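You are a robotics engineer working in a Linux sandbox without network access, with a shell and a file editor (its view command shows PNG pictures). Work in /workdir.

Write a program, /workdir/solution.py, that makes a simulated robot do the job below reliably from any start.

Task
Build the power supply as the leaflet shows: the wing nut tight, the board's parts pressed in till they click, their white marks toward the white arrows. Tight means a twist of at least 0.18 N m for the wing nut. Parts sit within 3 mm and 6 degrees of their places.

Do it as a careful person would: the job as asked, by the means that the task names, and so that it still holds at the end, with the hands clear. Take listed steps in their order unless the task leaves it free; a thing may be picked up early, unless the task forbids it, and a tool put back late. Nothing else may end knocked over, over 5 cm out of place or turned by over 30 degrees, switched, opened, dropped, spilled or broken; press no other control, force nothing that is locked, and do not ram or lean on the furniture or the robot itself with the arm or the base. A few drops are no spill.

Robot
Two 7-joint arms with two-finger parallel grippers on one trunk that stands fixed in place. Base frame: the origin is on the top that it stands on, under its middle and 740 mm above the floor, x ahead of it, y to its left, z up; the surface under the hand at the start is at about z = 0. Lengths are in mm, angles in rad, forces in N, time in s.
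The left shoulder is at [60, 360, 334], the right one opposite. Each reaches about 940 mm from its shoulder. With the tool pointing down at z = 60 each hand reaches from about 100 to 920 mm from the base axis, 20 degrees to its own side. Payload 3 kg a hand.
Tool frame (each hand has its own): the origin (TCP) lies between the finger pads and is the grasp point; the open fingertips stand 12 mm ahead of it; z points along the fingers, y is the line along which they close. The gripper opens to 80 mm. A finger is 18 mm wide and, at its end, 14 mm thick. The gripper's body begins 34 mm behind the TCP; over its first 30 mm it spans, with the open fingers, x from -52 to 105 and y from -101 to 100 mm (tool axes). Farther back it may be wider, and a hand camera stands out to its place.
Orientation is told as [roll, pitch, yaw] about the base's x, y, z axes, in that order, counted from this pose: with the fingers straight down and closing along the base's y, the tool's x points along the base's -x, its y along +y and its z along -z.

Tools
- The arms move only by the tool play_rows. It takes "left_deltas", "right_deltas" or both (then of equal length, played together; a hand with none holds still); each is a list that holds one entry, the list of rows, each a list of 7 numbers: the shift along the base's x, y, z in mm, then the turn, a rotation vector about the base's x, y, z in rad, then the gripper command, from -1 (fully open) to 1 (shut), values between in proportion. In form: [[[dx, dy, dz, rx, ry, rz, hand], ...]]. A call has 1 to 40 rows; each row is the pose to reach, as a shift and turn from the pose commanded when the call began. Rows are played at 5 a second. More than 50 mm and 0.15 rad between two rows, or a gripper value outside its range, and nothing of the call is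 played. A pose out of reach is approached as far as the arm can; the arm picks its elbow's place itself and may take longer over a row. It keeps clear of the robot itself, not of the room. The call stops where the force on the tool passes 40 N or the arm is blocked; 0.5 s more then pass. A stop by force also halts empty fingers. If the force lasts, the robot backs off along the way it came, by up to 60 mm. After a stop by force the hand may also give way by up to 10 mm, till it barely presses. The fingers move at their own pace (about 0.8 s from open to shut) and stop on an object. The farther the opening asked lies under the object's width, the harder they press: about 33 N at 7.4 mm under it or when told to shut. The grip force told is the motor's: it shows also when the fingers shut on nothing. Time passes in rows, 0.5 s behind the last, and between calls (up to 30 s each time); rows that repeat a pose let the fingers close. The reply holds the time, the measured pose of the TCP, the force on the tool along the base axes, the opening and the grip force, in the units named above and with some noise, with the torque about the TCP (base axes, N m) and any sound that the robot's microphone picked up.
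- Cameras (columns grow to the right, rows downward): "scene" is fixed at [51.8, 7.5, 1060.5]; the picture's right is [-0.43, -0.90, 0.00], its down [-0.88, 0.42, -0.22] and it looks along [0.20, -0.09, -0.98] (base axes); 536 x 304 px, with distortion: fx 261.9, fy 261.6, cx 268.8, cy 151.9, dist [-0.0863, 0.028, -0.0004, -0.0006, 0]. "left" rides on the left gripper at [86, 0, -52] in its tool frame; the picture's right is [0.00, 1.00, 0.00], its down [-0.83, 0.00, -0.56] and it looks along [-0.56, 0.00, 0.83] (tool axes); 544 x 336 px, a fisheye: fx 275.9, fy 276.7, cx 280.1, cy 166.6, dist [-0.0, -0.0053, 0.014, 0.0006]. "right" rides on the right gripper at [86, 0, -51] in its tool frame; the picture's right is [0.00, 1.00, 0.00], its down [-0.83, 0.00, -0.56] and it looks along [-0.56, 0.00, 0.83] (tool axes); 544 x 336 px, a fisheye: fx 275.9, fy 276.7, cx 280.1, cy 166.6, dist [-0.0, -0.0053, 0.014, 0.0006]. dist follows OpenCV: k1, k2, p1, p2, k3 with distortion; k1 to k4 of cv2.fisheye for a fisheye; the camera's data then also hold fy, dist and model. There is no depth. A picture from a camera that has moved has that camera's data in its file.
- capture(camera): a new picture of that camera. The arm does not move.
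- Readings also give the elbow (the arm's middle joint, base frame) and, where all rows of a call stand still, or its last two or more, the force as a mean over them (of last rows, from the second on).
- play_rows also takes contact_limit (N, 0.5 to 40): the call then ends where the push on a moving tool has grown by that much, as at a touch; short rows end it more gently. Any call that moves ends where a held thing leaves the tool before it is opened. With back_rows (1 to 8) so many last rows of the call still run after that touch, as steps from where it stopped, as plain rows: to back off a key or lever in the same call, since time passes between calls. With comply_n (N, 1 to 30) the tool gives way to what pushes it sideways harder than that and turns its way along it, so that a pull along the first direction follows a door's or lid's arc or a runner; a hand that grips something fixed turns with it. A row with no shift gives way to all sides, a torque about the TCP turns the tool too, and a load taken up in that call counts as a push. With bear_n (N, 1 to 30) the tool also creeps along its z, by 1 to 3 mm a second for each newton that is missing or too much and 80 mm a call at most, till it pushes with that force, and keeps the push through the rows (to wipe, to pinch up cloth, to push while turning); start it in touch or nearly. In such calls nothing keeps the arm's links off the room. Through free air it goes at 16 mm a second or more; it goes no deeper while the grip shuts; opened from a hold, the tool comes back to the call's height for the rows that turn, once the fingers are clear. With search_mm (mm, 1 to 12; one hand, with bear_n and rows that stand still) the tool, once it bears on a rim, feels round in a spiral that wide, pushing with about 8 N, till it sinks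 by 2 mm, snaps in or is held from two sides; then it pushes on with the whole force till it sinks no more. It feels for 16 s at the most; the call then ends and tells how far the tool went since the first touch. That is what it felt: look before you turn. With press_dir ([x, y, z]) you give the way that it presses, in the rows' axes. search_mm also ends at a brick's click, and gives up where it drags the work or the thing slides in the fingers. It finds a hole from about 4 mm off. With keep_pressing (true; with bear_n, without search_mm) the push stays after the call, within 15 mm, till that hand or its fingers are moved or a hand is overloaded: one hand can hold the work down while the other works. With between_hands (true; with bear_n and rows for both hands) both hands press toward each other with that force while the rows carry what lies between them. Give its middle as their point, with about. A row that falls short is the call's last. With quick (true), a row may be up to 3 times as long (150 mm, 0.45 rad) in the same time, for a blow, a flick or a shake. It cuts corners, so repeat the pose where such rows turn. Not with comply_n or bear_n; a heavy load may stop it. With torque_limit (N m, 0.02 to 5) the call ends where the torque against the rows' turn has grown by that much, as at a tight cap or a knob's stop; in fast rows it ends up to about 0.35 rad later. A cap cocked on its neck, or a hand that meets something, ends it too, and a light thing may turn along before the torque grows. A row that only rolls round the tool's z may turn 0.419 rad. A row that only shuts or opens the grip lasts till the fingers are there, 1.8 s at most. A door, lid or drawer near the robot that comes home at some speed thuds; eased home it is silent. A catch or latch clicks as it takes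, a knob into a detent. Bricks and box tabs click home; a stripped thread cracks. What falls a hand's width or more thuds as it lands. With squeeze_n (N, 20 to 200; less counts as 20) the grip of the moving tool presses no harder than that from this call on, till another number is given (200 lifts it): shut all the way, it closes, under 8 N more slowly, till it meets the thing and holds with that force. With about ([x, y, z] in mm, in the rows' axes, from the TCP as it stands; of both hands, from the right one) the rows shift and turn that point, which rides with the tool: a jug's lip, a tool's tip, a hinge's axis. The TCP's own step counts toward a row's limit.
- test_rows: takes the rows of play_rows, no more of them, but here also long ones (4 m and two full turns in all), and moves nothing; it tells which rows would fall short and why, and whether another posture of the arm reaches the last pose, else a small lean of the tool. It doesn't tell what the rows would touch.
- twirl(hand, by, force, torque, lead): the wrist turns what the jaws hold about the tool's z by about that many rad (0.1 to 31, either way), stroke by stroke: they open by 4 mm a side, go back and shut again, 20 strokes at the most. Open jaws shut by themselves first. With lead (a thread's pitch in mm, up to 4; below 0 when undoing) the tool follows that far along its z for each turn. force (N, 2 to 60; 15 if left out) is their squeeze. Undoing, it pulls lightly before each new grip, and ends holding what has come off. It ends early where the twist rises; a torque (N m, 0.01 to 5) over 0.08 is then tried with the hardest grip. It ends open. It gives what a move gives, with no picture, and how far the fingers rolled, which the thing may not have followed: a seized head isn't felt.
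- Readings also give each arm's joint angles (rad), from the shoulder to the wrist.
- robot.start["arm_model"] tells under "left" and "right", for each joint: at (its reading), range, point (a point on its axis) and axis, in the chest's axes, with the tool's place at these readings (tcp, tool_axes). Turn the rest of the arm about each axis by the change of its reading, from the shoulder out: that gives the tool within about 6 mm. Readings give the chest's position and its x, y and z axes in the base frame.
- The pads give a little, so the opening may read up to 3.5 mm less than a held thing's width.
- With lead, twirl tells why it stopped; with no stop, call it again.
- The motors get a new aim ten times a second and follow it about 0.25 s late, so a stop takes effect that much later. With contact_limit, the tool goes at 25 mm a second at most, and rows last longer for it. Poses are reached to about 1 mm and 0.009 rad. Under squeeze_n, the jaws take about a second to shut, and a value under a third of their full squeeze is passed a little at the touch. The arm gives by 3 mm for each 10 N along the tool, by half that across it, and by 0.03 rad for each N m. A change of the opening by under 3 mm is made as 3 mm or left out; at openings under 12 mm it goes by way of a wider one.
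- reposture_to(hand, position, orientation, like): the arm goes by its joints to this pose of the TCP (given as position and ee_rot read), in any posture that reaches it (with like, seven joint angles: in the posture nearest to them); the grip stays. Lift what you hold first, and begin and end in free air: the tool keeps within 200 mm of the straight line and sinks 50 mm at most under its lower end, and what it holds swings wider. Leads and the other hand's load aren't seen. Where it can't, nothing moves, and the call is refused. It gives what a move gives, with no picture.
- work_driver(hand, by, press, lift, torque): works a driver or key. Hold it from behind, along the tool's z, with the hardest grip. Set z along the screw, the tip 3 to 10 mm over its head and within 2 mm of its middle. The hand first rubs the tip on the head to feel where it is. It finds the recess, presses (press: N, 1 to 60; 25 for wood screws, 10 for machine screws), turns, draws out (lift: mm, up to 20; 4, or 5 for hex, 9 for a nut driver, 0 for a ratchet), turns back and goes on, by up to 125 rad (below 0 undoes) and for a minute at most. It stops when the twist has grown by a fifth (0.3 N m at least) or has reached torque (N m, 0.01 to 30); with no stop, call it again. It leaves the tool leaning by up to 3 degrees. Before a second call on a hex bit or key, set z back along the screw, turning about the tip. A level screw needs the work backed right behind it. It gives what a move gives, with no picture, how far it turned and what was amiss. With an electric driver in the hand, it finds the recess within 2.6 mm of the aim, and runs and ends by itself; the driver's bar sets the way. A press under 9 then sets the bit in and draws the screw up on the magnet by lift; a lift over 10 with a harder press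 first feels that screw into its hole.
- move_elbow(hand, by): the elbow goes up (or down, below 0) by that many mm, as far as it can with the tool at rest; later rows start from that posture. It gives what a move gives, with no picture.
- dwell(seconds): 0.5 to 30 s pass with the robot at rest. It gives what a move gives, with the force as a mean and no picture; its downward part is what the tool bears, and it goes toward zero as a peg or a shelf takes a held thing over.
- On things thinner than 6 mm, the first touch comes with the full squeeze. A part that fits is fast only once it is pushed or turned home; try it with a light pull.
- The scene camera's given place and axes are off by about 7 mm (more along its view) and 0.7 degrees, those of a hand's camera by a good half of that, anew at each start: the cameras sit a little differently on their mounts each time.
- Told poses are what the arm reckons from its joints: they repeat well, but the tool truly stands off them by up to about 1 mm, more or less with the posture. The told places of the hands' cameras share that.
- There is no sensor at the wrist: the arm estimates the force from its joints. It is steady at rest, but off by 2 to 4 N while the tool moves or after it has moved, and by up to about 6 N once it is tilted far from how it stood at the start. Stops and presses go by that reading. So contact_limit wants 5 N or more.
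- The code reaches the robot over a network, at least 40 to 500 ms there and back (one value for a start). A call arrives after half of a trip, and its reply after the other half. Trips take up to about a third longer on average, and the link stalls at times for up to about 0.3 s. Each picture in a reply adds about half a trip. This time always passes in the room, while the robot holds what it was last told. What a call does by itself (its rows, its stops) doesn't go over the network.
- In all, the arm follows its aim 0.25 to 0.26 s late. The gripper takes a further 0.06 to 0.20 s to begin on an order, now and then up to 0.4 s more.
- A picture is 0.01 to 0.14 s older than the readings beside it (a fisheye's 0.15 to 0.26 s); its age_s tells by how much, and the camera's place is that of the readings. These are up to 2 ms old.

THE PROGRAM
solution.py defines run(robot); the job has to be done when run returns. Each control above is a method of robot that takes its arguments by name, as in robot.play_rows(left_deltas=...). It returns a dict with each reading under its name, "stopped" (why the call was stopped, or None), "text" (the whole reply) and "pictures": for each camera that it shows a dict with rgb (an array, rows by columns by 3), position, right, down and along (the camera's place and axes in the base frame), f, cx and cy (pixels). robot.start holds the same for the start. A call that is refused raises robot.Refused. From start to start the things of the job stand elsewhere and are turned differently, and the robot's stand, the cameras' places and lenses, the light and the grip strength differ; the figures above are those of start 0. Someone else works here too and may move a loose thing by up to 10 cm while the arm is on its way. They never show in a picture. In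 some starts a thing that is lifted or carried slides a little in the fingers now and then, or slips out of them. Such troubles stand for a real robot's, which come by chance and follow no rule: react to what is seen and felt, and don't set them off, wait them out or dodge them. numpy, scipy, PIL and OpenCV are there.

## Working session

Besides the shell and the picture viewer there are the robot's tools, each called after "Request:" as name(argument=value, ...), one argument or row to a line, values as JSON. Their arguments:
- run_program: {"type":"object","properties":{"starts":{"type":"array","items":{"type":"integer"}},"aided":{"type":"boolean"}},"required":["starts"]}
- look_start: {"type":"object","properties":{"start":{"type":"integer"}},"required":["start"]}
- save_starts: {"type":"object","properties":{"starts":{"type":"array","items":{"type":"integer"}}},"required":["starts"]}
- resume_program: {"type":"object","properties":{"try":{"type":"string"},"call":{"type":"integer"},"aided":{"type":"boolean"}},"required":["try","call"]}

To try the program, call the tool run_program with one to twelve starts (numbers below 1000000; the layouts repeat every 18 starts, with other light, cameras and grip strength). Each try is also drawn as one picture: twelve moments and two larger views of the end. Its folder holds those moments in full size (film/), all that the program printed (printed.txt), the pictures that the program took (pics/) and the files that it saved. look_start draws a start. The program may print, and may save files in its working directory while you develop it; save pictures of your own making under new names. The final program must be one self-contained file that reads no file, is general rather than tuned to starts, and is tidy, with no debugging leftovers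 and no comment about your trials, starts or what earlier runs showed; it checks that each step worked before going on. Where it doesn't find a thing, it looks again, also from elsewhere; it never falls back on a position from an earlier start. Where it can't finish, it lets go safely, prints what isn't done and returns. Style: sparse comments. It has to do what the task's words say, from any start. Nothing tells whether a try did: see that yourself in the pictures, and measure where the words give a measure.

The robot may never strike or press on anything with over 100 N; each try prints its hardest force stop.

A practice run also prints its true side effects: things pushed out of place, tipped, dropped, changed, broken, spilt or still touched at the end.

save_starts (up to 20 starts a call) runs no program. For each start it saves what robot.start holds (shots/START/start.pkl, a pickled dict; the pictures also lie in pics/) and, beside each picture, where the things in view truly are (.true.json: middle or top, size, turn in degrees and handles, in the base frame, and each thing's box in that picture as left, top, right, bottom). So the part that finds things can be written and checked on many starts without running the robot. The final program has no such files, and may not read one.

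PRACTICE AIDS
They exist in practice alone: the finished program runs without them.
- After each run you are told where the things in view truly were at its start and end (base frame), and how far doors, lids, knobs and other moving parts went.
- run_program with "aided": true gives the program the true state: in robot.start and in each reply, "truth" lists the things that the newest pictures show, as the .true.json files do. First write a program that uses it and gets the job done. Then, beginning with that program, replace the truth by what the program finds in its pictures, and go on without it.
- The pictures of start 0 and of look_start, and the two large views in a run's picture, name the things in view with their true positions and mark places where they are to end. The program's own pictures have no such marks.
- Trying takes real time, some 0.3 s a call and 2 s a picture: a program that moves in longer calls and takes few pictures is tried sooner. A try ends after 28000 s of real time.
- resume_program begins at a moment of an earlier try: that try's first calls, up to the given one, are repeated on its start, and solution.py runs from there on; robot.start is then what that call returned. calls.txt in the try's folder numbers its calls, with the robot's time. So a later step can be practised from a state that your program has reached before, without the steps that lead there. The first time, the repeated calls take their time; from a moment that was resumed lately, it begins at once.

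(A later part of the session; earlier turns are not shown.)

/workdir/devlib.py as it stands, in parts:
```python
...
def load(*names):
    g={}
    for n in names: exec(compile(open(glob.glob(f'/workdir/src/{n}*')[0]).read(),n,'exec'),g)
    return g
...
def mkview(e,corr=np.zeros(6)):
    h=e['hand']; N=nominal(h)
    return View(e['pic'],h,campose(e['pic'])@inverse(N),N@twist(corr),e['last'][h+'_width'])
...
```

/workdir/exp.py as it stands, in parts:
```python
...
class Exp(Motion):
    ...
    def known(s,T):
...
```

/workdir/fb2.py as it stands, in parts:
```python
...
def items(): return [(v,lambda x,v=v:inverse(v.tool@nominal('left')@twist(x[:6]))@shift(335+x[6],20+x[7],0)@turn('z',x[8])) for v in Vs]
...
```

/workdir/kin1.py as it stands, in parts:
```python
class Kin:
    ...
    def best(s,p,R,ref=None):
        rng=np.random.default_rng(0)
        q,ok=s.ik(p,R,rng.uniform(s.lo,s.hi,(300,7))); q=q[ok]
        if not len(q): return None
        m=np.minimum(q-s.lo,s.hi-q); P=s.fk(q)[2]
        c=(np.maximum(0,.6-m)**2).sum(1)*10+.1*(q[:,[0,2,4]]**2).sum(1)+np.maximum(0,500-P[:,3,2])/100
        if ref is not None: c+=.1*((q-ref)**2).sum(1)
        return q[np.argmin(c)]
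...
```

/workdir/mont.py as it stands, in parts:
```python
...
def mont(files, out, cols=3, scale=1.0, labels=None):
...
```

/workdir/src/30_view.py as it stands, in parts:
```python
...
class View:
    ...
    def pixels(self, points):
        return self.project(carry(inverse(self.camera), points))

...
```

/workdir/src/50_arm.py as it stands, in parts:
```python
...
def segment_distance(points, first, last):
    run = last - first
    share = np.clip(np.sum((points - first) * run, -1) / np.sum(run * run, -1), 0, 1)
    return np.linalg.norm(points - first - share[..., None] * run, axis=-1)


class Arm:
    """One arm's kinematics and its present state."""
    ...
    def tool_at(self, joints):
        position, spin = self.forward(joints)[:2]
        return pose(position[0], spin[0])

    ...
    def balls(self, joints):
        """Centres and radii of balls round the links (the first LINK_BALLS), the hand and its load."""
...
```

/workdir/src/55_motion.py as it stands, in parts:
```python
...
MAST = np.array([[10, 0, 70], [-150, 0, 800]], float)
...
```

```bash
cd /workdir && cut -c1-220 runs/008_start8/printed.txt | head -60; cat devlib.py; cat fitboard.py; cat fb2.py; cat mont.py
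```

```text
  . reposture off stopped (left hand): the arm was blocked (hand on something outside); the commanded pose is now the measured one (np.float64(17.135453649883416), np.float64(0.2097296800150141)) [ 0.07 -0.05 -0.07  0.06
  . reposture off stopped (left hand): the arm was blocked (hand on something outside); the commanded pose is now the measured one (np.float64(17.61619753911057), np.float64(0.5105860824101218)) [ 0.07 -0.05 -0.07  0.06 
  . reposture off stopped (left hand): the arm was blocked (hand on something outside); the commanded pose is now the measured one (np.float64(17.090679426170514), np.float64(0.3104258384841209)) [ 0.07 -0.05 -0.07  0.06
  . reposture off stopped (left hand): the arm was blocked (hand on something outside); the commanded pose is now the measured one (np.float64(5.334821558277291), np.float64(0.4249571976322611)) [ 0.07 -0.01 -0.07  0.02 
  . reposture off stopped (left hand): the arm was blocked (hand on something outside); the commanded pose is now the measured one (np.float64(5.925338125914372), np.float64(0.6058630725082523)) [-0.74 -0.07  0.8   0.02 
  . reposture off stopped (left hand): the arm was blocked (hand on something outside); the commanded pose is now the measured one (np.float64(5.766139225337333), np.float64(0.47272517678047005)) [-0.7  -0.07  0.75  0.02
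  . reposture off stopped (left hand): the arm was blocked (hand on something outside); the commanded pose is now the measured one (np.float64(5.844901104909338), np.float64(0.573217213147228)) [-0.66 -0.07  0.71  0.02 -
  . reposture off stopped (left hand): the arm was blocked (hand on something outside); the commanded pose is now the measured one (np.float64(6.034307659224123), np.float64(0.6524399855728786)) [-0.62 -0.07  0.67  0.02 
  . reposture off stopped (left hand): the arm was blocked (hand on something outside); the commanded pose is now the measured one (np.float64(9.755861345756506), np.float64(1.3342392214087822)) [ 0.41 -0.04 -0.43  0.01 
  . reposture off stopped (left hand): the arm was blocked (hand on something outside); the commanded pose is now the measured one (np.float64(8.363599655695898), np.float64(1.26949078998085)) [ 0.44 -0.04 -0.47  0.01  0
  . reposture off stopped (left hand): the arm was blocked (hand on something outside); the commanded pose is now the measured one (np.float64(8.554303623781905), np.float64(1.2684111181243274)) [ 0.44 -0.03 -0.47  0.01 
  . reposture off stopped (left hand): the arm was blocked (hand on something outside); the commanded pose is now the measured one (np.float64(15.93841619685048), np.float64(1.1640677697695572)) [ 0.33 -0.07 -0.35  0.06 
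  . no survey 480 330
  . reposture off stopped (right hand): the arm was blocked (hand on something outside); the commanded pose is now the measured one (np.float64(15.30436049693537), np.float64(0.3793907276367307)) [ 0.06 -0.05 -0.07  0.06
  . reposture off stopped (right hand): the arm was blocked (hand on something outside); the commanded pose is now the measured one (np.float64(2.7903849170830766), np.float64(0.3793907276367307)) [ 0.06 -0.01 -0.07  0.0
  . reposture off stopped (right hand): the arm was blocked (hand on something outside); the commanded pose is now the measured one (np.float64(2.7047646389967093), np.float64(0.2768960657677787)) [ 0.06 -0.01 -0.07  0.0
  . reposture off stopped (right hand): the arm was blocked (hand on something outside); the commanded pose is now the measured one (np.float64(2.815734208899379), np.float64(0.3793907276367307)) [ 0.06 -0.01 -0.07  0.01
  . reposture off stopped (right hand): the arm was blocked (hand on something outside); the commanded pose is now the measured one (np.float64(3.795420168718467), np.float64(0.4360124459950535)) [-0.64 -0.11  0.7   0.01
  . reposture off stopped (right hand): the arm was blocked (hand on something outside); the commanded pose is now the measured one (np.float64(4.309940170469062), np.float64(0.45544196492726124)) [-0.64 -0.11  0.7   0.0
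  . reposture off stopped (right hand): the arm was blocked (hand on something outside); the commanded pose is now the measured one (np.float64(5.058179532362347), np.float64(0.5242855297203736)) [-0.59 -0.1   0.65  0.01
  . reposture off stopped (right hand): the arm was blocked (hand on something outside); the commanded pose is now the measured one (np.float64(5.288431685311346), np.float64(0.591816837947932)) [-0.59 -0.1   0.65  0.02 
  . reposture off stopped (right hand): the arm was blocked (hand on something outside); the commanded pose is now the measured one (np.float64(252.59628837981242), np.float64(44.51800108121347)) [-0.06 -0.03 -0.15  0.47
  . reposture off stopped (right hand): the arm was blocked; the commanded pose is now the measured one (np.float64(399.3441497767999), np.float64(60.436991296006084)) [ 0.7   0.06 -0.18  0.18  0.51  0.43 -0.38]
  . reposture off stopped (right hand): the arm was blocked; the commanded pose is now the measured one (np.float64(196.39218602428926), np.float64(26.822951410115238)) [ 0.7   0.16 -0.38  0.08  0.06  0.   -0.11]
  . reposture off stopped (right hand): the arm was blocked (hand on something outside); the commanded pose is now the measured one (np.float64(284.34618996928174), np.float64(13.571735096937514)) [ 0.35 -0.25 -0.91  0.3
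  . no survey 480 -470
  . survey 17.72 57.6 14
  . reposture off None (np.float64(0.23888602494759126), np.float64(0.14301544820475726)) [-0.23  0.01  0.23 -0.   -0.02  0.    0.01]
  . calib 35.79 101.9
  . refused it found no way there; nothing moved [ 0.25 -0.06  0.18  2.32  0.07  0.99  0.34] [0.89 0.67 0.48 1.9  0.28 0.8  1.08]
  . refused it found no way there; nothing moved [0.57 0.31 0.33 2.11 0.16 0.9  0.72] [0.89 0.67 0.48 1.9  0.28 0.8  1.08]
  . refused it found no way there; nothing moved [0.72 0.49 0.41 2.   0.21 0.84 0.9 ] [0.89 0.67 0.48 1.9  0.28 0.8  1.08]
  . refused it found no way there; nothing moved [0.72 0.49 0.41 2.   0.21 0.84 0.9 ] [0.89 0.67 0.48 1.9  0.28 0.8  1.08]
  . refused it found no way there; nothing moved [0.81 0.58 0.45 1.95 0.24 0.82 1.  ] [0.89 0.67 0.48 1.9  0.28 0.8  1.08]
  . refused it found no way there; nothing moved [0.85 0.62 0.46 1.92 0.26 0.81 1.04] [0.89 0.67 0.48 1.9  0.28 0.8  1.08]
  . refused it found no way there; nothing moved [0.85 0.62 0.46 1.92 0.26 0.81 1.04] [0.89 0.67 0.48 1.9  0.28 0.8  1.08]
  . refused it found no way there; nothing moved [0.87 0.65 0.47 1.91 0.26 0.81 1.07] [0.89 0.67 0.48 1.9  0.28 0.8  1.08]
  . refused it found no way there; nothing moved [0.87 0.65 0.47 1.91 0.26 0.81 1.07] [0.88 0.66 0.47 1.91 0.27 0.8  1.07]
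  . refused it found no way there; nothing moved [0.87 0.65 0.47 1.91 0.26 0.81 1.07] [0.89 0.67 0.48 1.9  0.28 0.8  1.08]
  . refused it found no way there; nothing moved [0.87 0.65 0.47 1.91 0.26 0.81 1.07] [0.88 0.66 0.47 1.91 0.27 0.8  1.07]
  . refused it found no way there; nothing moved [0.87 0.65 0.47 1.91 0.26 0.81 1.07] [0.87 0.65 0.47 1.91 0.27 0.8  1.07]
  . refused it found no way there; nothing moved [ 0.37  0.4   0.85  2.05 -0.25  1.01  1.84] [ 0.33  1.12  1.1   1.87 -0.61  0.89  1.64]
  . refused it found no way there; nothing moved [ 0.39  0.73  0.94  1.96 -0.39  0.94  1.72] [ 0.33  1.12  1.1   1.87 -0.61  0.89  1.64]
  . refused it found no way there; nothing moved [ 0.37  0.91  1.    1.92 -0.48  0.91  1.67] [ 0.33  1.12  1.1   1.87 -0.61  0.89  1.64]
  . refused it found no way there; nothing moved [ 0.37  0.91  1.    1.92 -0.48  0.91  1.67] [ 0.33  1.12  1.1   1.87 -0.61  0.89  1.64]
  . refused it found no way there; nothing moved [ 0.39  0.96  1.    1.9  -0.47  0.88  1.61] [ 0.33  1.12  1.1   1.87 -0.61  0.89  1.64]
  . refused it found no way there; nothing moved [ 0.39  0.96  1.    1.9  -0.47  0.88  1.61] [ 0.36  1.04  1.05  1.89 -0.54  0.89  1.63]
  . refused it found no way there; nothing moved [ 0.39  0.96  1.    1.9  -0.47  0.88  1.61] [ 0.33  1.12  1.1   1.87 -0.61  0.89  1.64]
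  . refused it found no way there; nothing moved [ 0.39  0.96  1.    1.9  -0.47  0.88  1.61] [ 0.36  1.04  1.05  1.89 -0.54  0.89  1.63]
  . refused it found no way there; nothing moved [ 0.39  0.96  1.    1.9  -0.47  0.88  1.61] [ 0.38  1.    1.03  1.9  -0.51  0.88  1.62]
  . refused it found no way there; nothing moved [ 0.39  0.96  1.    1.9  -0.47  0.88  1.61] [ 0.33  1.12  1.1   1.87 -0.61  0.89  1.64]
  . refused it found no way there; nothing moved [ 0.39  0.96  1.    1.9  -0.47  0.88  1.61] [ 0.36  1.04  1.05  1.89 -0.54  0.89  1.63]
  . refused it found no way there; nothing moved [ 0.39  0.96  1.    1.9  -0.47  0.88  1.61] [ 0.38  1.    1.03  1.9  -0.51  0.88  1.62]
  . refused it found no way there; nothing moved [-2.7  -0.2  -2.59  1.34  0.7   1.09  1.75] [-2.54 -0.8  -2.36  1.91 -0.07  0.78  1.31]
  . refused it found no way there; nothing moved [-2.61 -0.5  -2.49  1.62  0.32  0.93  1.52] [-2.54 -0.8  -2.36  1.91 -0.07  0.78  1.31]
  . refused it found no way there; nothing moved [-2.56 -0.64 -2.44  1.77  0.14  0.85  1.4 ] [-2.54 -0.8  -2.36  1.91 -0.07  0.78  1.31]
  . refused it found no way there; nothing moved [-2.56 -0.64 -2.44  1.77  0.14  0.85  1.4 ] [-2.54 -0.8  -2.36  1.91 -0.07  0.78  1.31]
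  . refused it found no way there; nothing moved [-2.53 -0.71 -2.42  1.84  0.06  0.81  1.33] [-2.54 -0.8  -2.36  1.91 -0.07  0.78  1.31]
  . refused it found no way there; nothing moved [-2.51 -0.74 -2.42  1.88  0.04  0.79  1.3 ] [-2.54 -0.8  -2.36  1.91 -0.07  0.78  1.31]
  . refused it found no way there; nothing moved [-2.51 -0.74 -2.42  1.88  0.04  0.79  1.3 ] [-2.54 -0.8  -2.36  1.91 -0.07  0.78  1.31]
import pickle, glob, os
from mont import mont
def load(*names):
    g={}
    for n in names: exec(compile(open(glob.glob(f'/workdir/src/{n}*')[0]).read(),n,'exec'),g)
    return g
globals().update(load('10','20','25','30'))
NOM=np.array([[0,-.8271,-.5622],[1,0,0],[0,-.5622,.8271]])
def campose(p): return pose(p['position'],Rotation.from_matrix(np.c_[p['right'],p['down'],p['along']]).as_matrix())
def nominal(h): return pose([86,0,-52 if h=='left' else -51],Rotation.from_matrix(NOM).as_matrix())
def mkview(e,corr=np.zeros(6)):
    h=e['hand']; N=nominal(h)
    return View(e['pic'],h,campose(e['pic'])@inverse(N),N@twist(corr),e['last'][h+'_width'])
def overlay(v,shape,place,scale=4,pad=12,box=None,gain=1,bg='mat',draw=True,size=None):
    E=Edges(v,shape,place,1,bg); uv=v.project(carry(place,shape.ends[E.index]))
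    allp=v.project(carry(place,shape.corners if box is None else box)).reshape(-1,2)
    x0,y0=np.clip(allp.min(0)-pad,0,[540,330]).astype(int); x1,y1=np.clip(allp.max(0)+pad,[x0+3,y0+3],[544,336]).astype(int)
    if size: scale=size/max(x1-x0,y1-y0)
    im=np.clip(255*(v.rgb[y0:y1,x0:x1,::-1]/255)**(1/gain),0,255).astype(np.uint8)
    im=cv2.resize(im,None,fx=scale,fy=scale,interpolation=cv2.INTER_CUBIC)
    if draw:
        for a,b in ((uv-[x0,y0]+.5)*scale-.5):
            a,b=a+(b-a)*.25,a+(b-a)*.75
            cv2.line(im,tuple((a*16).astype(int).tolist()),tuple((b*16).astype(int).tolist()),(255,0,255),1,cv2.LINE_AA,4)
    return cv2.rotate(im,cv2.ROTATE_180)
def fitdims(items,build,dims,free,nx,sx,rounds=(5,3,2,2,2),bg='mat',verbose=True,x=None,sd=1.5):
    """items: list of (view, locate(x)); joint fit of dims and x"""
    dims=dict(dims); x=np.zeros(nx) if x is None else x.copy(); d0=np.array([dims[k] for k in free]); sx=np.array(sx,float)
    for reach in rounds:
        sh=build(**dims); mids=sh.ends.mean(1); dm=[]
        for k in free:
            s2=build(**{**dims,k:dims[k]+1e-4}); dm.append((s2.ends.mean(1)-mids)*1e4 if len(s2.ends)==len(mids) else 0*mids)
        S=[];J=[]
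        for v,loc in items:
            T=loc(x); E=Edges(v,sh,T,reach+1,bg)
            if not len(E.index): continue
            f=lambda T,P:np.sum((v.project(carry(T,P))-E.spot)*E.across,1)
            J.append(np.array([f(loc(x+np.eye(nx)[i]*sx[i]*1e-3),E.points)*1e3 for i in range(nx)]+[f(T,E.points+m[E.index]*sd*1e-3)*1e3 for m in dm]).T); S.append(E)
        cuts=np.cumsum([len(e.index) for e in S])[:-1]; J=np.vstack(J); w=np.concatenate([e.weight for e in S]); z=np.zeros(J.shape[1])
        z0=np.r_[x/sx,(np.array([dims[k] for k in free])-d0)/sd]
        for width in np.geomspace(.7*reach,max(.25*reach,.6),8):
            now=J@z; found,trust=np.hstack([e.nearest(a,width) for e,a in zip(S,np.split(now,cuts))])
            W=J.T*(trust*w/(.7*width)**2); H=W@J+np.eye(len(z)); z+=np.linalg.solve(H,W@(found-now)-(z+z0))
        x=x+z[:nx]*sx
        for k,dz in zip(free,z[nx:]): dims[k]+=dz*sd
        if verbose: print('rms',np.sqrt(np.sum(trust*(found-now)**2)/trust.sum()).round(3),'share',np.mean(np.minimum(trust/.3,1)).round(2),len(w))
    sig=np.sqrt(np.diag(np.linalg.inv(H)))[nx:]*sd
    if verbose: print(', '.join(f'{k}={dims[k]:.2f}'+(f'(±{s:.1f})' if s>.15 else '') for k,s in zip(free,sig)))
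    return dims,x
from devlib import *
import sys
def board(zc,zb,by0,by1,bx,xr,xf,c1,c2,cy,uy,ky,sy,py,fy,fx,a1,a2,a3,a4,a5,ah,aw,ro,ri,rz,cdx,cdy,cz,csx,csy,kd,kz,pdx,pdy,pz,sd,sz,shd,shz,udx,udy,uz,ux,utx,utz,fo,fi,fdx,fz,fb,lx,ly,ldx,ldy,sty,stz,std,scx,scy0,scy1,t1,t2,t3,t4,tw,t5,t6,kp,kq,kl,kw,pix,piy,level=2):
    s=Shape()
    s.box(0,0,150,320,0,zc,'steel').box(0,(by0+by1)/2,bx,by1-by0,zb-1.6,zb,'pcb')
    s.mark(rectangle(lx,ly,ldx,ldy),zc,'white')
    for x,y in((xr-a1,c1),(xr-a1,c2),(xr-a2,cy),(xf-a3,ky),(xf-a4,sy),(xf-a5,py)):
        s.mark([(x+ah/2,y),(x-ah/2,y+aw/2),(x-ah/2,y-aw/2)],zb,'white')
    if level<1: return s
    for y in(c1,c2):
        s.rod(xr,y,ro,zb,rz,'white').mark(circle(xr,y,ri/2),rz,'black')
    s.box(xr,cy,cdx,cdy,zb,cz,'black').mark(rectangle(xr,cy,csx,csy),cz,'hole')
    s.box(xf,ky,kd,kd,zb,kz,'black')
    for r in(rectangle(xf+kp,ky,kw,kl),rectangle(xf-kq,ky,kl,kw),rectangle(xf,ky+kp,kl,kw),rectangle(xf,ky-kp,kl,kw)): s.mark(r,kz,'hole')
    s.box(xf,py,pdx,pdy,zb,pz,'green').mark(rectangle(xf,py,pix,piy),pz,'black')
    s.rod(xf,sy,sd,zb,sz,'white').rod(xf,sy,shd,sz,shz,'steel')
    s.box(ux,uy,udx,udy,zb,uz,'black').box(ux+udx/2-utx/2,uy,utx,udy,uz,utz,'steel')
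    for k in(-1,1):
        s.box(fx,fy+k*(fo+fi)/2,fdx,fo-fi,zb,fb,'black')
        for j in(-1,1): s.box(fx+j*(fdx/2-1.25),fy+k*(fo+fi)/2,2.5,fo-fi,fb,fz,'brass')
        s.box(fx,fy+k*(fo-1.25),fdx,2.5,fb,fz,'brass')
    s.rod(0,sty,std,zc,stz,'steel')
    for x in(-scx,scx):
        for y in(scy0,scy1): s.rod(x,y,5,zb,zb+1.5,'steel')
    for x,y0 in((t1,-118),(t2,-62),(t3,-8)): s.mark(rectangle(x,(y0+60)/2,tw,60-y0),zb,'trace')
    s.mark(rectangle(t5,-45,tw,200),zb,'trace').mark(rectangle(22,t6,85,tw),zb,'trace')
    return s
D=dict(zc=3,zb=9,by0=-158,by1=64,bx=142,xr=40,xf=-38,c1=38,c2=-17,cy=-72,uy=-127,ky=-17,sy=-72,py=-127,fy=38,fx=-38,a1=25,a2=15,a3=22,a4=22,a5=16,ah=7,aw=8,ro=33,ri=26,rz=19,cdx=12,cdy=48,cz=19,csx=2.4,csy=38,kd=34,kz=19,pdx=16,pdy=29,pz=18,sd=21,sz=14,shd=6,shz=28,udx=4.5,udy=10,uz=24,ux=40,utx=1.5,utz=30,fo=23,fi=11,fdx=17,fz=27,fb=18,lx=-58,ly=112,ldx=21,ldy=58,sty=112,stz=59,std=6,scx=66,scy0=-153,scy1=59,t1=7,t2=2.5,t3=-2,t4=-6,tw=2,t5=65,t6=-150,kp=8.5,kq=8.5,kl=7,kw=1.8,pix=10,piy=22)
if __name__=='__main__':
    L=pickle.load(open('runs/007_start3/log.pkl','rb'))[:20]
    Vs=[mkview(e) for e in L]
    def items(): return [(v,lambda x,v=v:inverse(v.tool@nominal('left')@twist(x[:6]))@shift(335+x[6],20+x[7],0)@turn('z',x[8])) for v in Vs]
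    sx=[4,4,4,.01,.01,.01,.5,.5,.3]
    D,x=fitdims(items(),lambda **k:board(**k,level=0),D,'zc zb by0 by1 bx c1 c2 cy ky sy py a1 a2 a3 a4 a5 lx ly'.split(),9,sx,(9,6,4,3,2),sd=3); print(x.round(4))
    for v in Vs: v.mount=nominal('left')@twist(x[:6])
    D,x=fitdims(items(),board,D,list(D),9,sx,(6,5,4,3,2,2),x=x); print(x.round(4))
    pickle.dump((D,x),open('tmp/board.pkl','wb'))
    s=board(**D); I=items()
    mont([overlay(I[i][0],s,I[i][1](x),3.2,gain=1.3) for i in(4,15)],'tmp/a.png',1)
from fitboard import *
D,x=pickle.load(open('tmp/board.pkl','rb'))
D.update(kz=27,kw=1.6,kl=7,kq=8.2,pz=27,pix=9.5,piy=21.5,sd=19,sz=25,shd=5.5,shz=38,udx=4.5,ux=36,utx=1.4,uz=31,utz=37,fy=33.8,fo=22.5,fi=11,fz=35,fb=25,scx=62.5,scy0=-149,scy1=54.5,t5=61.5,t6=-147)
L=pickle.load(open('runs/007_start3/log.pkl','rb'))[:20]
Vs=[mkview(e,x[:6]) for e in L]
def items(): return [(v,lambda x,v=v:inverse(v.tool@nominal('left')@twist(x[:6]))@shift(335+x[6],20+x[7],0)@turn('z',x[8])) for v in Vs]
sx=[4,4,4,.01,.01,.01,.5,.5,.3]
D,x=fitdims(items(),board,D,list(D),9,sx,(5,4,3,3,2,2),x=x); print(x.round(4))
pickle.dump((D,x),open('tmp/board2.pkl','wb'))
s=board(**D); I=items(); ims=[]
for (cx,cy,r),vs in(((36,-124,12),(9,11,17,18)),((-36,-70,12),(6,7,17,18)),((-36,-124,15),(9,10,11,18)),((-36,34,24),(0,1,2,14)),((-36,-18,18),(3,5,15,16))):
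    box=np.array([[cx+a,cy+b,z] for a in(-r,r) for b in(-r,r) for z in(16,38)])
    for i in vs: ims.append(overlay(I[i][0],s,I[i][1](x),box=box,pad=2,size=330,gain=1.4))
mont(ims,'tmp/a.png',4)
import cv2, numpy as np, sys
def mont(files, out, cols=3, scale=1.0, labels=None):
    ims=[cv2.imread(f) if isinstance(f,str) else f for f in files]
    if scale!=1: ims=[cv2.resize(i,None,fx=scale,fy=scale,interpolation=cv2.INTER_CUBIC) for i in ims]
    h=max(i.shape[0] for i in ims); w=max(i.shape[1] for i in ims)
    rows=(len(ims)+cols-1)//cols
    M=np.zeros((rows*h,cols*w,3),np.uint8)
    for k,i in enumerate(ims):
        r,c=divmod(k,cols); M[r*h:r*h+i.shape[0],c*w:c*w+i.shape[1]]=i
        t=labels[k] if labels else str(k)
        cv2.putText(M,t,(c*w+3,r*h+14),0,0.5,(0,255,255),1)
    cv2.imwrite(out,M)
if __name__=='__main__':
    mont(sys.argv[4:],sys.argv[1],int(sys.argv[2]),float(sys.argv[3]))
```

```bash
cd /workdir && grep refused runs/008_start8/printed.txt | sed 's/.*moved//' | awk '!s[$0]++' | wc -l; cat > tmp/r1.py <<'E'
import re,pickle,numpy as np,sys
sys.path.insert(0,'.')
from devlib import load
g=load('10','20','25','30','50','55'); globals().update(g)
np.set_printoptions(precision=2,suppress=True,linewidth=170)
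st=pickle.load(open('shots/8/start.pkl','rb'))
A=Arm('left',st)
seen=set()
for l in open('runs/008_start8/printed.txt'):
    if 'refused' not in l: continue
    a,b=[np.array(x.split(),float) for x in re.findall(r'\[([^\]]*)\]',l)]
    if np.abs(a-b).max()>0.06: continue
    k=tuple(b.round(1))
    if k in seen: continue
    seen.add(k)
    c,r,p=A.balls(b); c=c[0]
    dm=segment_distance(c,*MAST)-r
    col=np.array([60,-360,334.])
    dc=segment_distance(c,col*(1,1,0),col)-r
    print(b,'tool',A.tool_at(b)[:3,3].round(),'elbow',p[0,3].round(),'wrist',p[0,4].round(),'mast',dm.min().round(),dm.argmin(),'col',dc.min().round(),dc.argmin())
E
python tmp/r1.py; head -c 1500 runs/008_start8/calls.txt
```

```text
55
[0.89 0.67 0.48 1.9  0.28 0.8  1.08] tool [ 137. -240.   84.] elbow [190. 139. 536.] wrist [ 203. -163.  285.] mast 197.0 28 col 80.0 16
[0.87 0.65 0.47 1.91 0.27 0.8  1.07] tool [ 156. -235.   89.] elbow [193. 145. 541.] wrist [ 216. -157.  291.] mast 208.0 28 col 100.0 16
[ 0.38  1.    1.03  1.9  -0.51  0.88  1.62] tool [ 147. -231.   88.] elbow [302. 187. 469.] wrist [ 243. -149.  275.] mast 199.0 28 col 93.0 16
[-2.52 -0.77 -2.39  1.89 -0.02  0.78  1.3 ] tool [ 153. -247.   98.] elbow [241. 161. 519.] wrist [ 229. -158.  290.] mast 212.0 28 col 97.0 16
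[0.92 0.53 0.46 2.1  0.41 0.72 1.01] tool [ 113. -196.   91.] elbow [166. 160. 569.] wrist [ 172. -121.  294.] mast 150.0 28 col 85.0 16
[0.92 0.51 0.43 2.11 0.41 0.73 0.99] tool [ 129. -189.   93.] elbow [166. 164. 573.] wrist [ 184. -115.  298.] mast 159.0 28 col 101.0 16
[ 0.43  0.78  0.93  2.1  -0.27  0.71  1.58] tool [ 124. -193.   88.] elbow [266. 193. 524.] wrist [ 207. -109.  280.] mast 152.0 28 col 98.0 16
1 1.0 s play_rows
2 2.4 s play_rows
3 4.5 s reposture_to
4 6.3 s reposture_to
5 6.5 s capture
6 8.3 s reposture_to
7 8.4 s capture
8 10.0 s reposture_to
9 10.2 s capture
10 13.4 s reposture_to
11 15.3 s reposture_to
12 17.3 s reposture_to
13 18.5 s reposture_to
14 19.7 s reposture_to
15 21.1 s reposture_to
16 22.4 s reposture_to
17 23.6 s reposture_to
18 24.8 s reposture_to
19 26.0 s reposture_to
20 27.1 s reposture_to
21 29.1 s reposture_to
22 30.8 s reposture_to
23 32.3 s reposture_to
24 34.0 s reposture_to
25 36.7 s reposture_to
26 37.9 s reposture_to
27 39.2 s reposture_to
28 40.3 s reposture_to
29 41.4 s reposture_to
30 42.6 s reposture_to
31 43.8 s reposture_to
32 45.0 s reposture_to
33 45.9 s reposture_to
34 46.9 s reposture_to
35 47.9 s reposture_to
36 49.0 s reposture_to
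37 51.1 s reposture_to
38 51.2 s capture
39 53.0 s reposture_to
40 53.2 s capture
41 55.1 s reposture_to
42 55.2 s capture
43 57.6 s reposture_to
44 60.2 s reposture_to
45 62.0 s reposture_to
46 62.1 s capture
47 65.1 s reposture_to
48 67.2 s reposture_to
49 67.3 s capture
50 69.3 s reposture_to
51 71.2 s reposture_to
52 71.3 s capture
53 73.6 s reposture_to
54 73.7 s capture
55 76.4 s reposture_to
56 76.6 s capture
57 78.2 s reposture_to
58 80.2 s reposture_to
59 81.9 s reposture_to
60 83.6 s reposture_to
61 83.7 s capture
62 86.5 s reposture_to
63 86.7 s capture
64 88.8 s reposture_to
65 88.9 s capture
66 91.1 s reposture_to
67 93.1 s reposture_to
68 93.3 s capture
69 96.3 s reposture_to
70 99.2 s 
```

View /workdir/runs/008_start8/film.png

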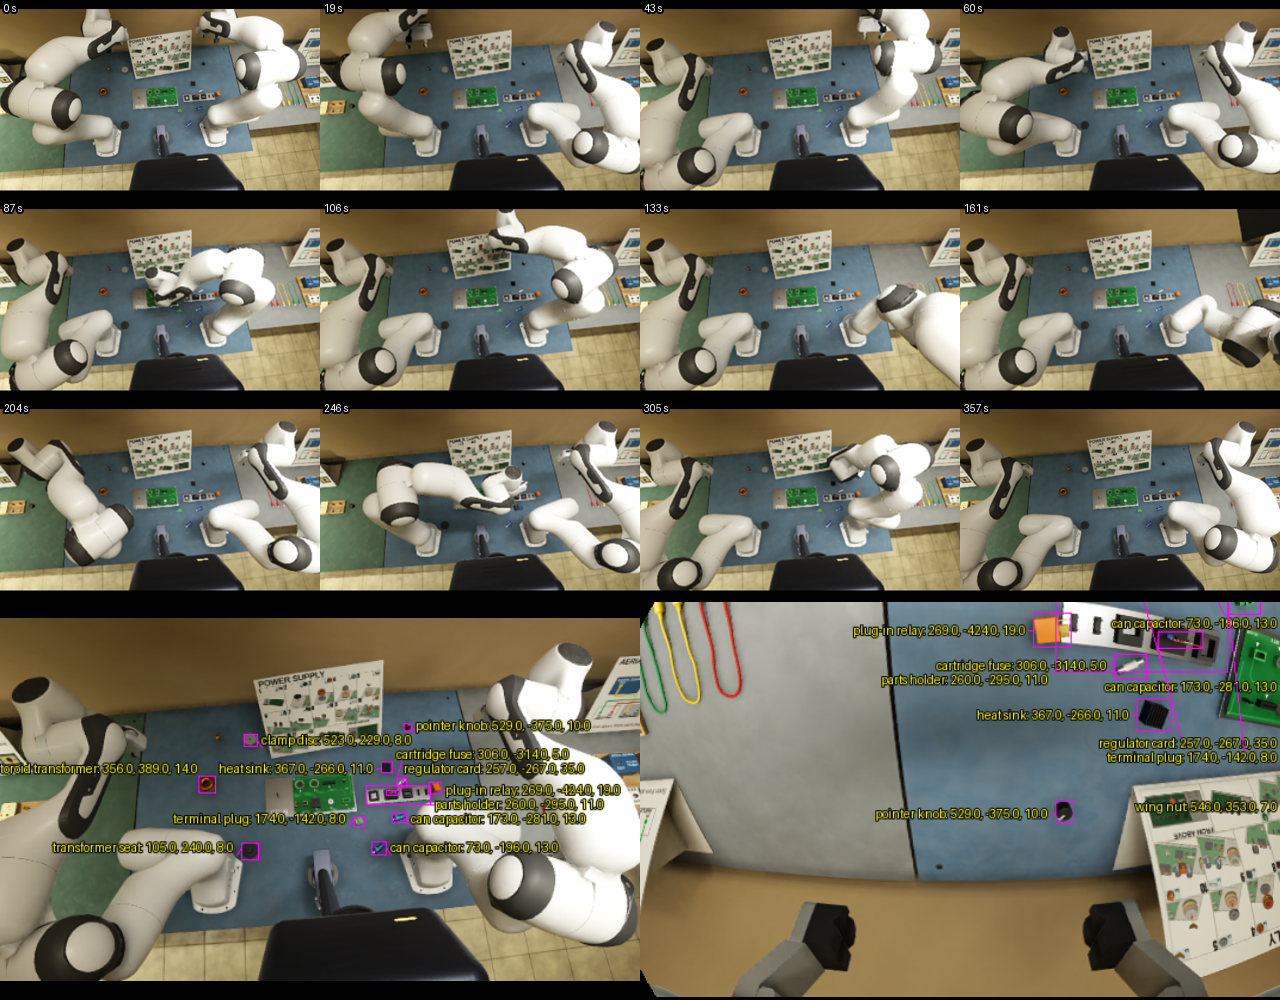

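```bash
cd /workdir && python - <<'E'
import pickle
D,x=pickle.load(open('tmp/board2.pkl','rb'))
print({k:round(float(v),2) for k,v in D.items()})
L=pickle.load(open('runs/008_start8/log.pkl','rb'))
print([(i,e['tag'],e['hand'][0]) for i,e in enumerate(L)])
print(L[8]['truth'][:3])
E
cat shots/8/pics/*scene*.true.json | head -c 1200; ls shots/8 shots/8/pics
```

```text
{'zc': 7.36, 'zb': 15.92, 'by0': -154.1, 'by1': 59.77, 'bx': 135.69, 'xr': 35.94, 'xf': -36.19, 'c1': 33.81, 'c2': -18.31, 'cy': -70.35, 'uy': -124.23, 'ky': -18.24, 'sy': -70.28, 'py': -124.33, 'fy': 33.8, 'fx': -36.15, 'a1': 20.84, 'a2': 11.78, 'a3': 20.81, 'a4': 18.85, 'a5': 13.85, 'ah': 7.19, 'aw': 9.63, 'ro': 32.42, 'ri': 25.01, 'rz': 26.27, 'cdx': 10.66, 'cdy': 45.6, 'cz': 27.73, 'csx': 2.05, 'csy': 36.41, 'kd': 31.78, 'kz': 27.72, 'pdx': 14.89, 'pdy': 27.89, 'pz': 26.82, 'sd': 19.42, 'sz': 25.1, 'shd': 5.38, 'shz': 38.78, 'udx': 2.96, 'udy': 9.77, 'uz': 35.71, 'ux': 35.37, 'utx': 0.12, 'utz': 35.8, 'fo': 22.36, 'fi': 10.39, 'fdx': 16.5, 'fz': 31.9, 'fb': 24.45, 'lx': -57.29, 'ly': 112.45, 'ldx': 20.5, 'ldy': 56.68, 'sty': 111.88, 'stz': 58.78, 'std': 4.81, 'scx': 62.91, 'scy0': -149.4, 'scy1': 54.71, 't1': 5.81, 't2': 1.74, 't3': -2.3, 't4': -6.0, 'tw': 2.43, 't5': 61.83, 't6': -146.62, 'kp': 8.5, 'kq': 8.12, 'kl': 6.92, 'kw': 1.89, 'pix': 8.21, 'piy': 20.76}
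[(0, 'survey', 'l'), (1, 'survey', 'l'), (2, 'survey', 'l'), (3, 'survey', 'r'), (4, 'survey', 'r'), (5, 'survey', 'r'), (6, 'calib', 'l'), (7, 'calib', 'l'), (8, 'calib', 'l'), (9, 'calib', 'l'), (10, 'calib', 'l'), (11, 'calib', 'r'), (12, 'calib', 'r'), (13, 'calib', 'r'), (14, 'calib', 'r'), (15, 'calib', 'r'), (16, 'transformer', 'l'), (17, 'transformer', 'l'), (18, 'transformer', 'l'), (19, 'nut', 'l'), (20, 'nut', 'l'), (21, 'nut', 'l'), (22, 'capacitor', 'l'), (23, 'capacitor', 'l'), (24, 'card', 'r'), (25, 'sink', 'r'), (26, 'sink', 'r'), (27, 'sink', 'r'), (28, 'fuse', 'r'), (29, 'fuse', 'r'), (30, 'fuse', 'r'), (31, 'relay', 'r'), (32, 'knob', 'r'), (33, 'knob', 'r'), (34, 'knob', 'r'), (35, 'plug', 'r'), (36, 'plug', 'r'), (37, 'plug', 'r')]
[{'name': 'transformer seat', 'centre': [105.0, 240.0, 8.0], 'size': [58.0, 58.0, 16.0], 'yaw': 71.0, 'tilt': 0, 'foot_top_z': [0.0, 16.0]}, {'name': 'toroid transformer', 'centre': [356.0, 389.0, 14.0], 'size': [58.0, 58.0, 28.0], 'yaw': 101.0, 'tilt': 0, 'foot_top_z': [0.0, 28.0]}, {'name': 'clamp disc', 'centre': [523.0, 229.0, 8.0], 'size': [50.0, 50.0, 15.0], 'yaw': 156.0, 'tilt': 0, 'foot_top_z': [0.0, 15.0]}]
{"time_s": 0.0, "things": [{"name": "transformer seat", "centre": [105.0, 240.0, 8.0], "size": [58.0, 58.0, 16.0], "yaw": 71.0, "tilt": 0, "foot_top_z": [0.0, 16.0], "box": [202, 188, 216, 202]}, {"name": "toroid transformer", "centre": [356.0, 389.0, 14.0], "size": [58.0, 58.0, 28.0], "yaw": 101.0, "tilt": 0, "foot_top_z": [0.0, 28.0], "box": [166, 132, 180, 146]}, {"name": "clamp disc", "centre": [523.0, 229.0, 8.0], "size": [50.0, 50.0, 15.0], "yaw": 156.0, "tilt": 0, "foot_top_z": [0.0, 15.0], "box": [204, 97, 215, 107]}, {"name": "wing nut", "centre": [546.0, 353.0, 7.0], "size": [34.0, 14.0, 17.0], "yaw":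 16.0, "tilt": 90, "foot_top_z": [0.0, 14.0]}, {"name": "can capacitor", "centre": [73.0, -196.0, 13.0], "size": [25.0, 25.0, 47.0], "yaw": 125.0, "tilt": 90, "foot_top_z": [0.0, 25.0], "box": [311, 187, 323, 198]}, {"name": "can capacitor", "centre": [173.0, -281.0, 13.0], "size": [25.0, 25.0, 47.0], "yaw": 105.0, "tilt": 90, "foot_top_z": [0.0, 25.0], "box": [328, 163, 340, 171]}, {"name": "regulator card", "centre": [257.0, -267.0, 35.0], "size": [44.0, 6.0, 42.0], "yaw": -90.0, "tilt": 2, "foot_top_z": [14.0, 56.0], "box": [323, 144, 334, 148]}, {"name": "heat sink", "censhots/8:
pics
start.pkl

shots/8/pics:
000_left.json
000_left.png
000_left.true.json
000_right.json
000_right.png
000_right.true.json
000_scene.json
000_scene.png
000_scene.true.json
```

```bash
cd /workdir && cat > tmp/v1.py <<'E'
import sys; sys.path.insert(0,'.')
from devlib import *
L=pickle.load(open('runs/008_start8/log.pkl','rb'))
ims=[];lab=[]
for i,e in enumerate(L):
    if i<16: continue
    im=e['pic']['rgb'][167-52:167+52,280-52:280+52,::-1]
    im=np.clip(255*(im/255)**(1/1.3),0,255).astype(np.uint8)
    ims.append(cv2.rotate(im,cv2.ROTATE_180)); lab.append(f"{i} {e['tag']}")
mont(ims,'tmp/a.png',6,2.5,lab)
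mont([cv2.rotate(L[i]['pic']['rgb'][...,::-1].copy(),cv2.ROTATE_180) for i in range(6)],'tmp/b.png',3,1)
E
python tmp/v1.py
```

```text
(no output)
```

View /workdir/tmp/a.png

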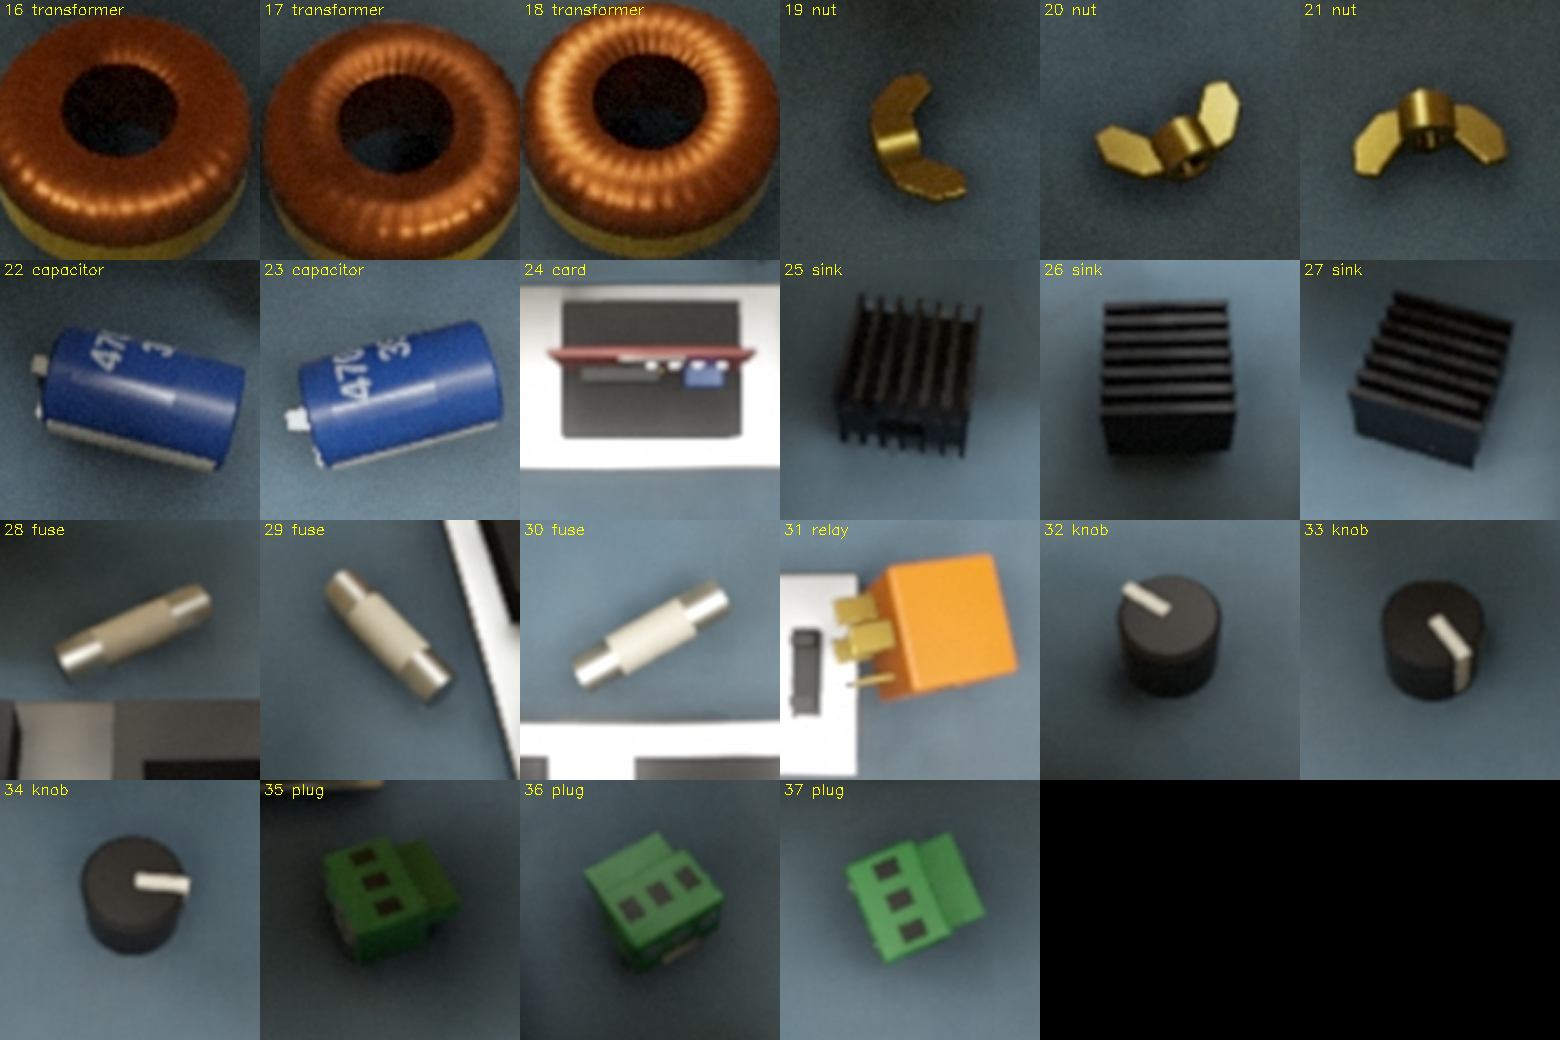

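View /workdir/tmp/b.png

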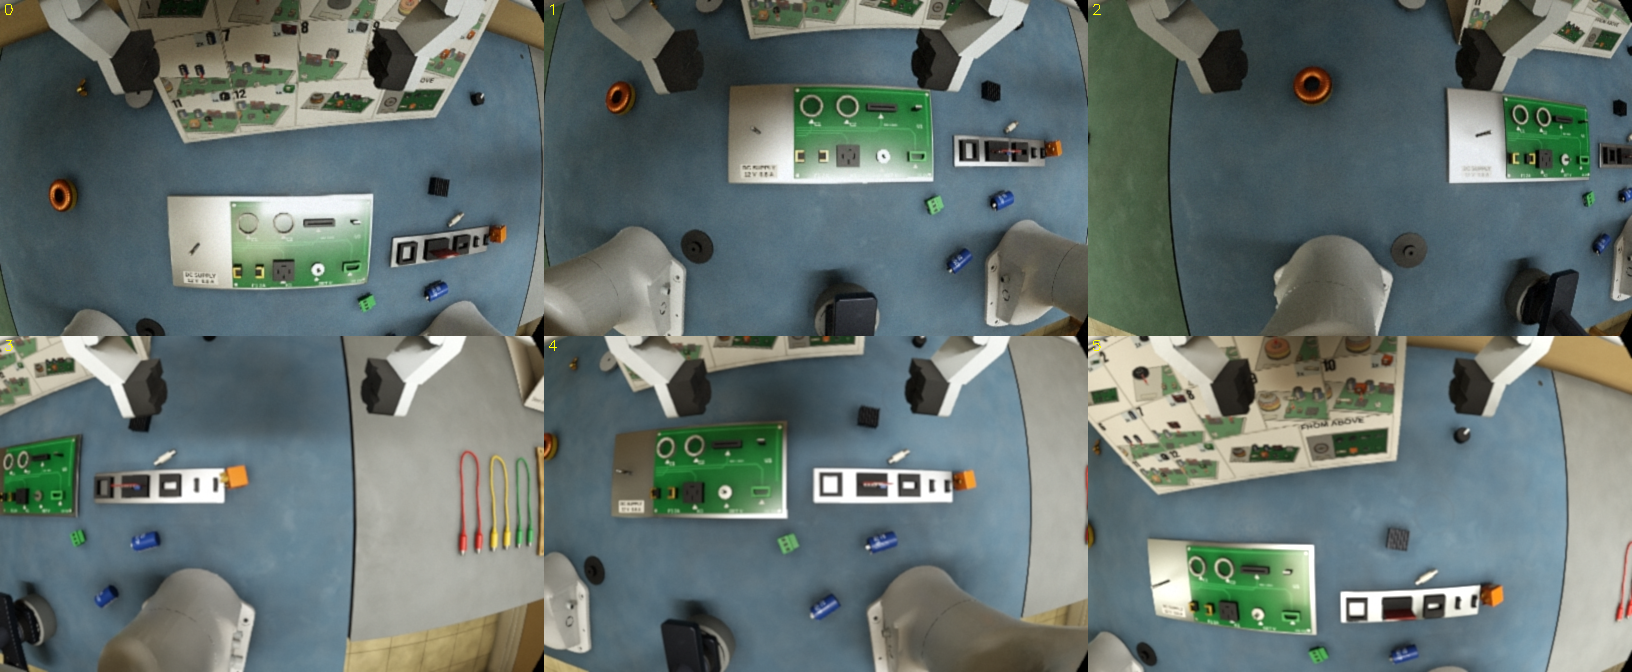

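```bash
cd /workdir
cat > tmp/v2.py <<'E'
import sys; sys.path.insert(0,'.')
from devlib import *
L=pickle.load(open('runs/005_start0/log.pkl','rb'))
print(len(L),L[0].keys())
ims=[];lab=[]
for i,e in enumerate(L):
    v=mkview(e); best=None
    for t in e['last'].get('truth') or []:
        uv=v.pixels(np.array(t['centre'])); d=np.linalg.norm(uv-[280,167])
        if t['size'][0]<100 and(best is None or d<best[0]): best=(d,uv,t)
    if not best: continue
    d,uv,t=best; x,y=np.clip(uv,[60,60],[484,276]).astype(int)
    im=e['pic']['rgb'][y-60:y+60,x-60:x+60,::-1]
    im=np.clip(255*(im/255)**(1/1.5),0,255).astype(np.uint8)
    ims.append(cv2.rotate(im,cv2.ROTATE_180)); lab.append(f"{i} {t['name'].split()[-1]}")
mont(ims[:42],'tmp/a.png',7,1.9,lab)
E
python tmp/v2.py
```

```text
33 dict_keys(['tag', 'pic', 'hand', 'last', 'truth'])
```

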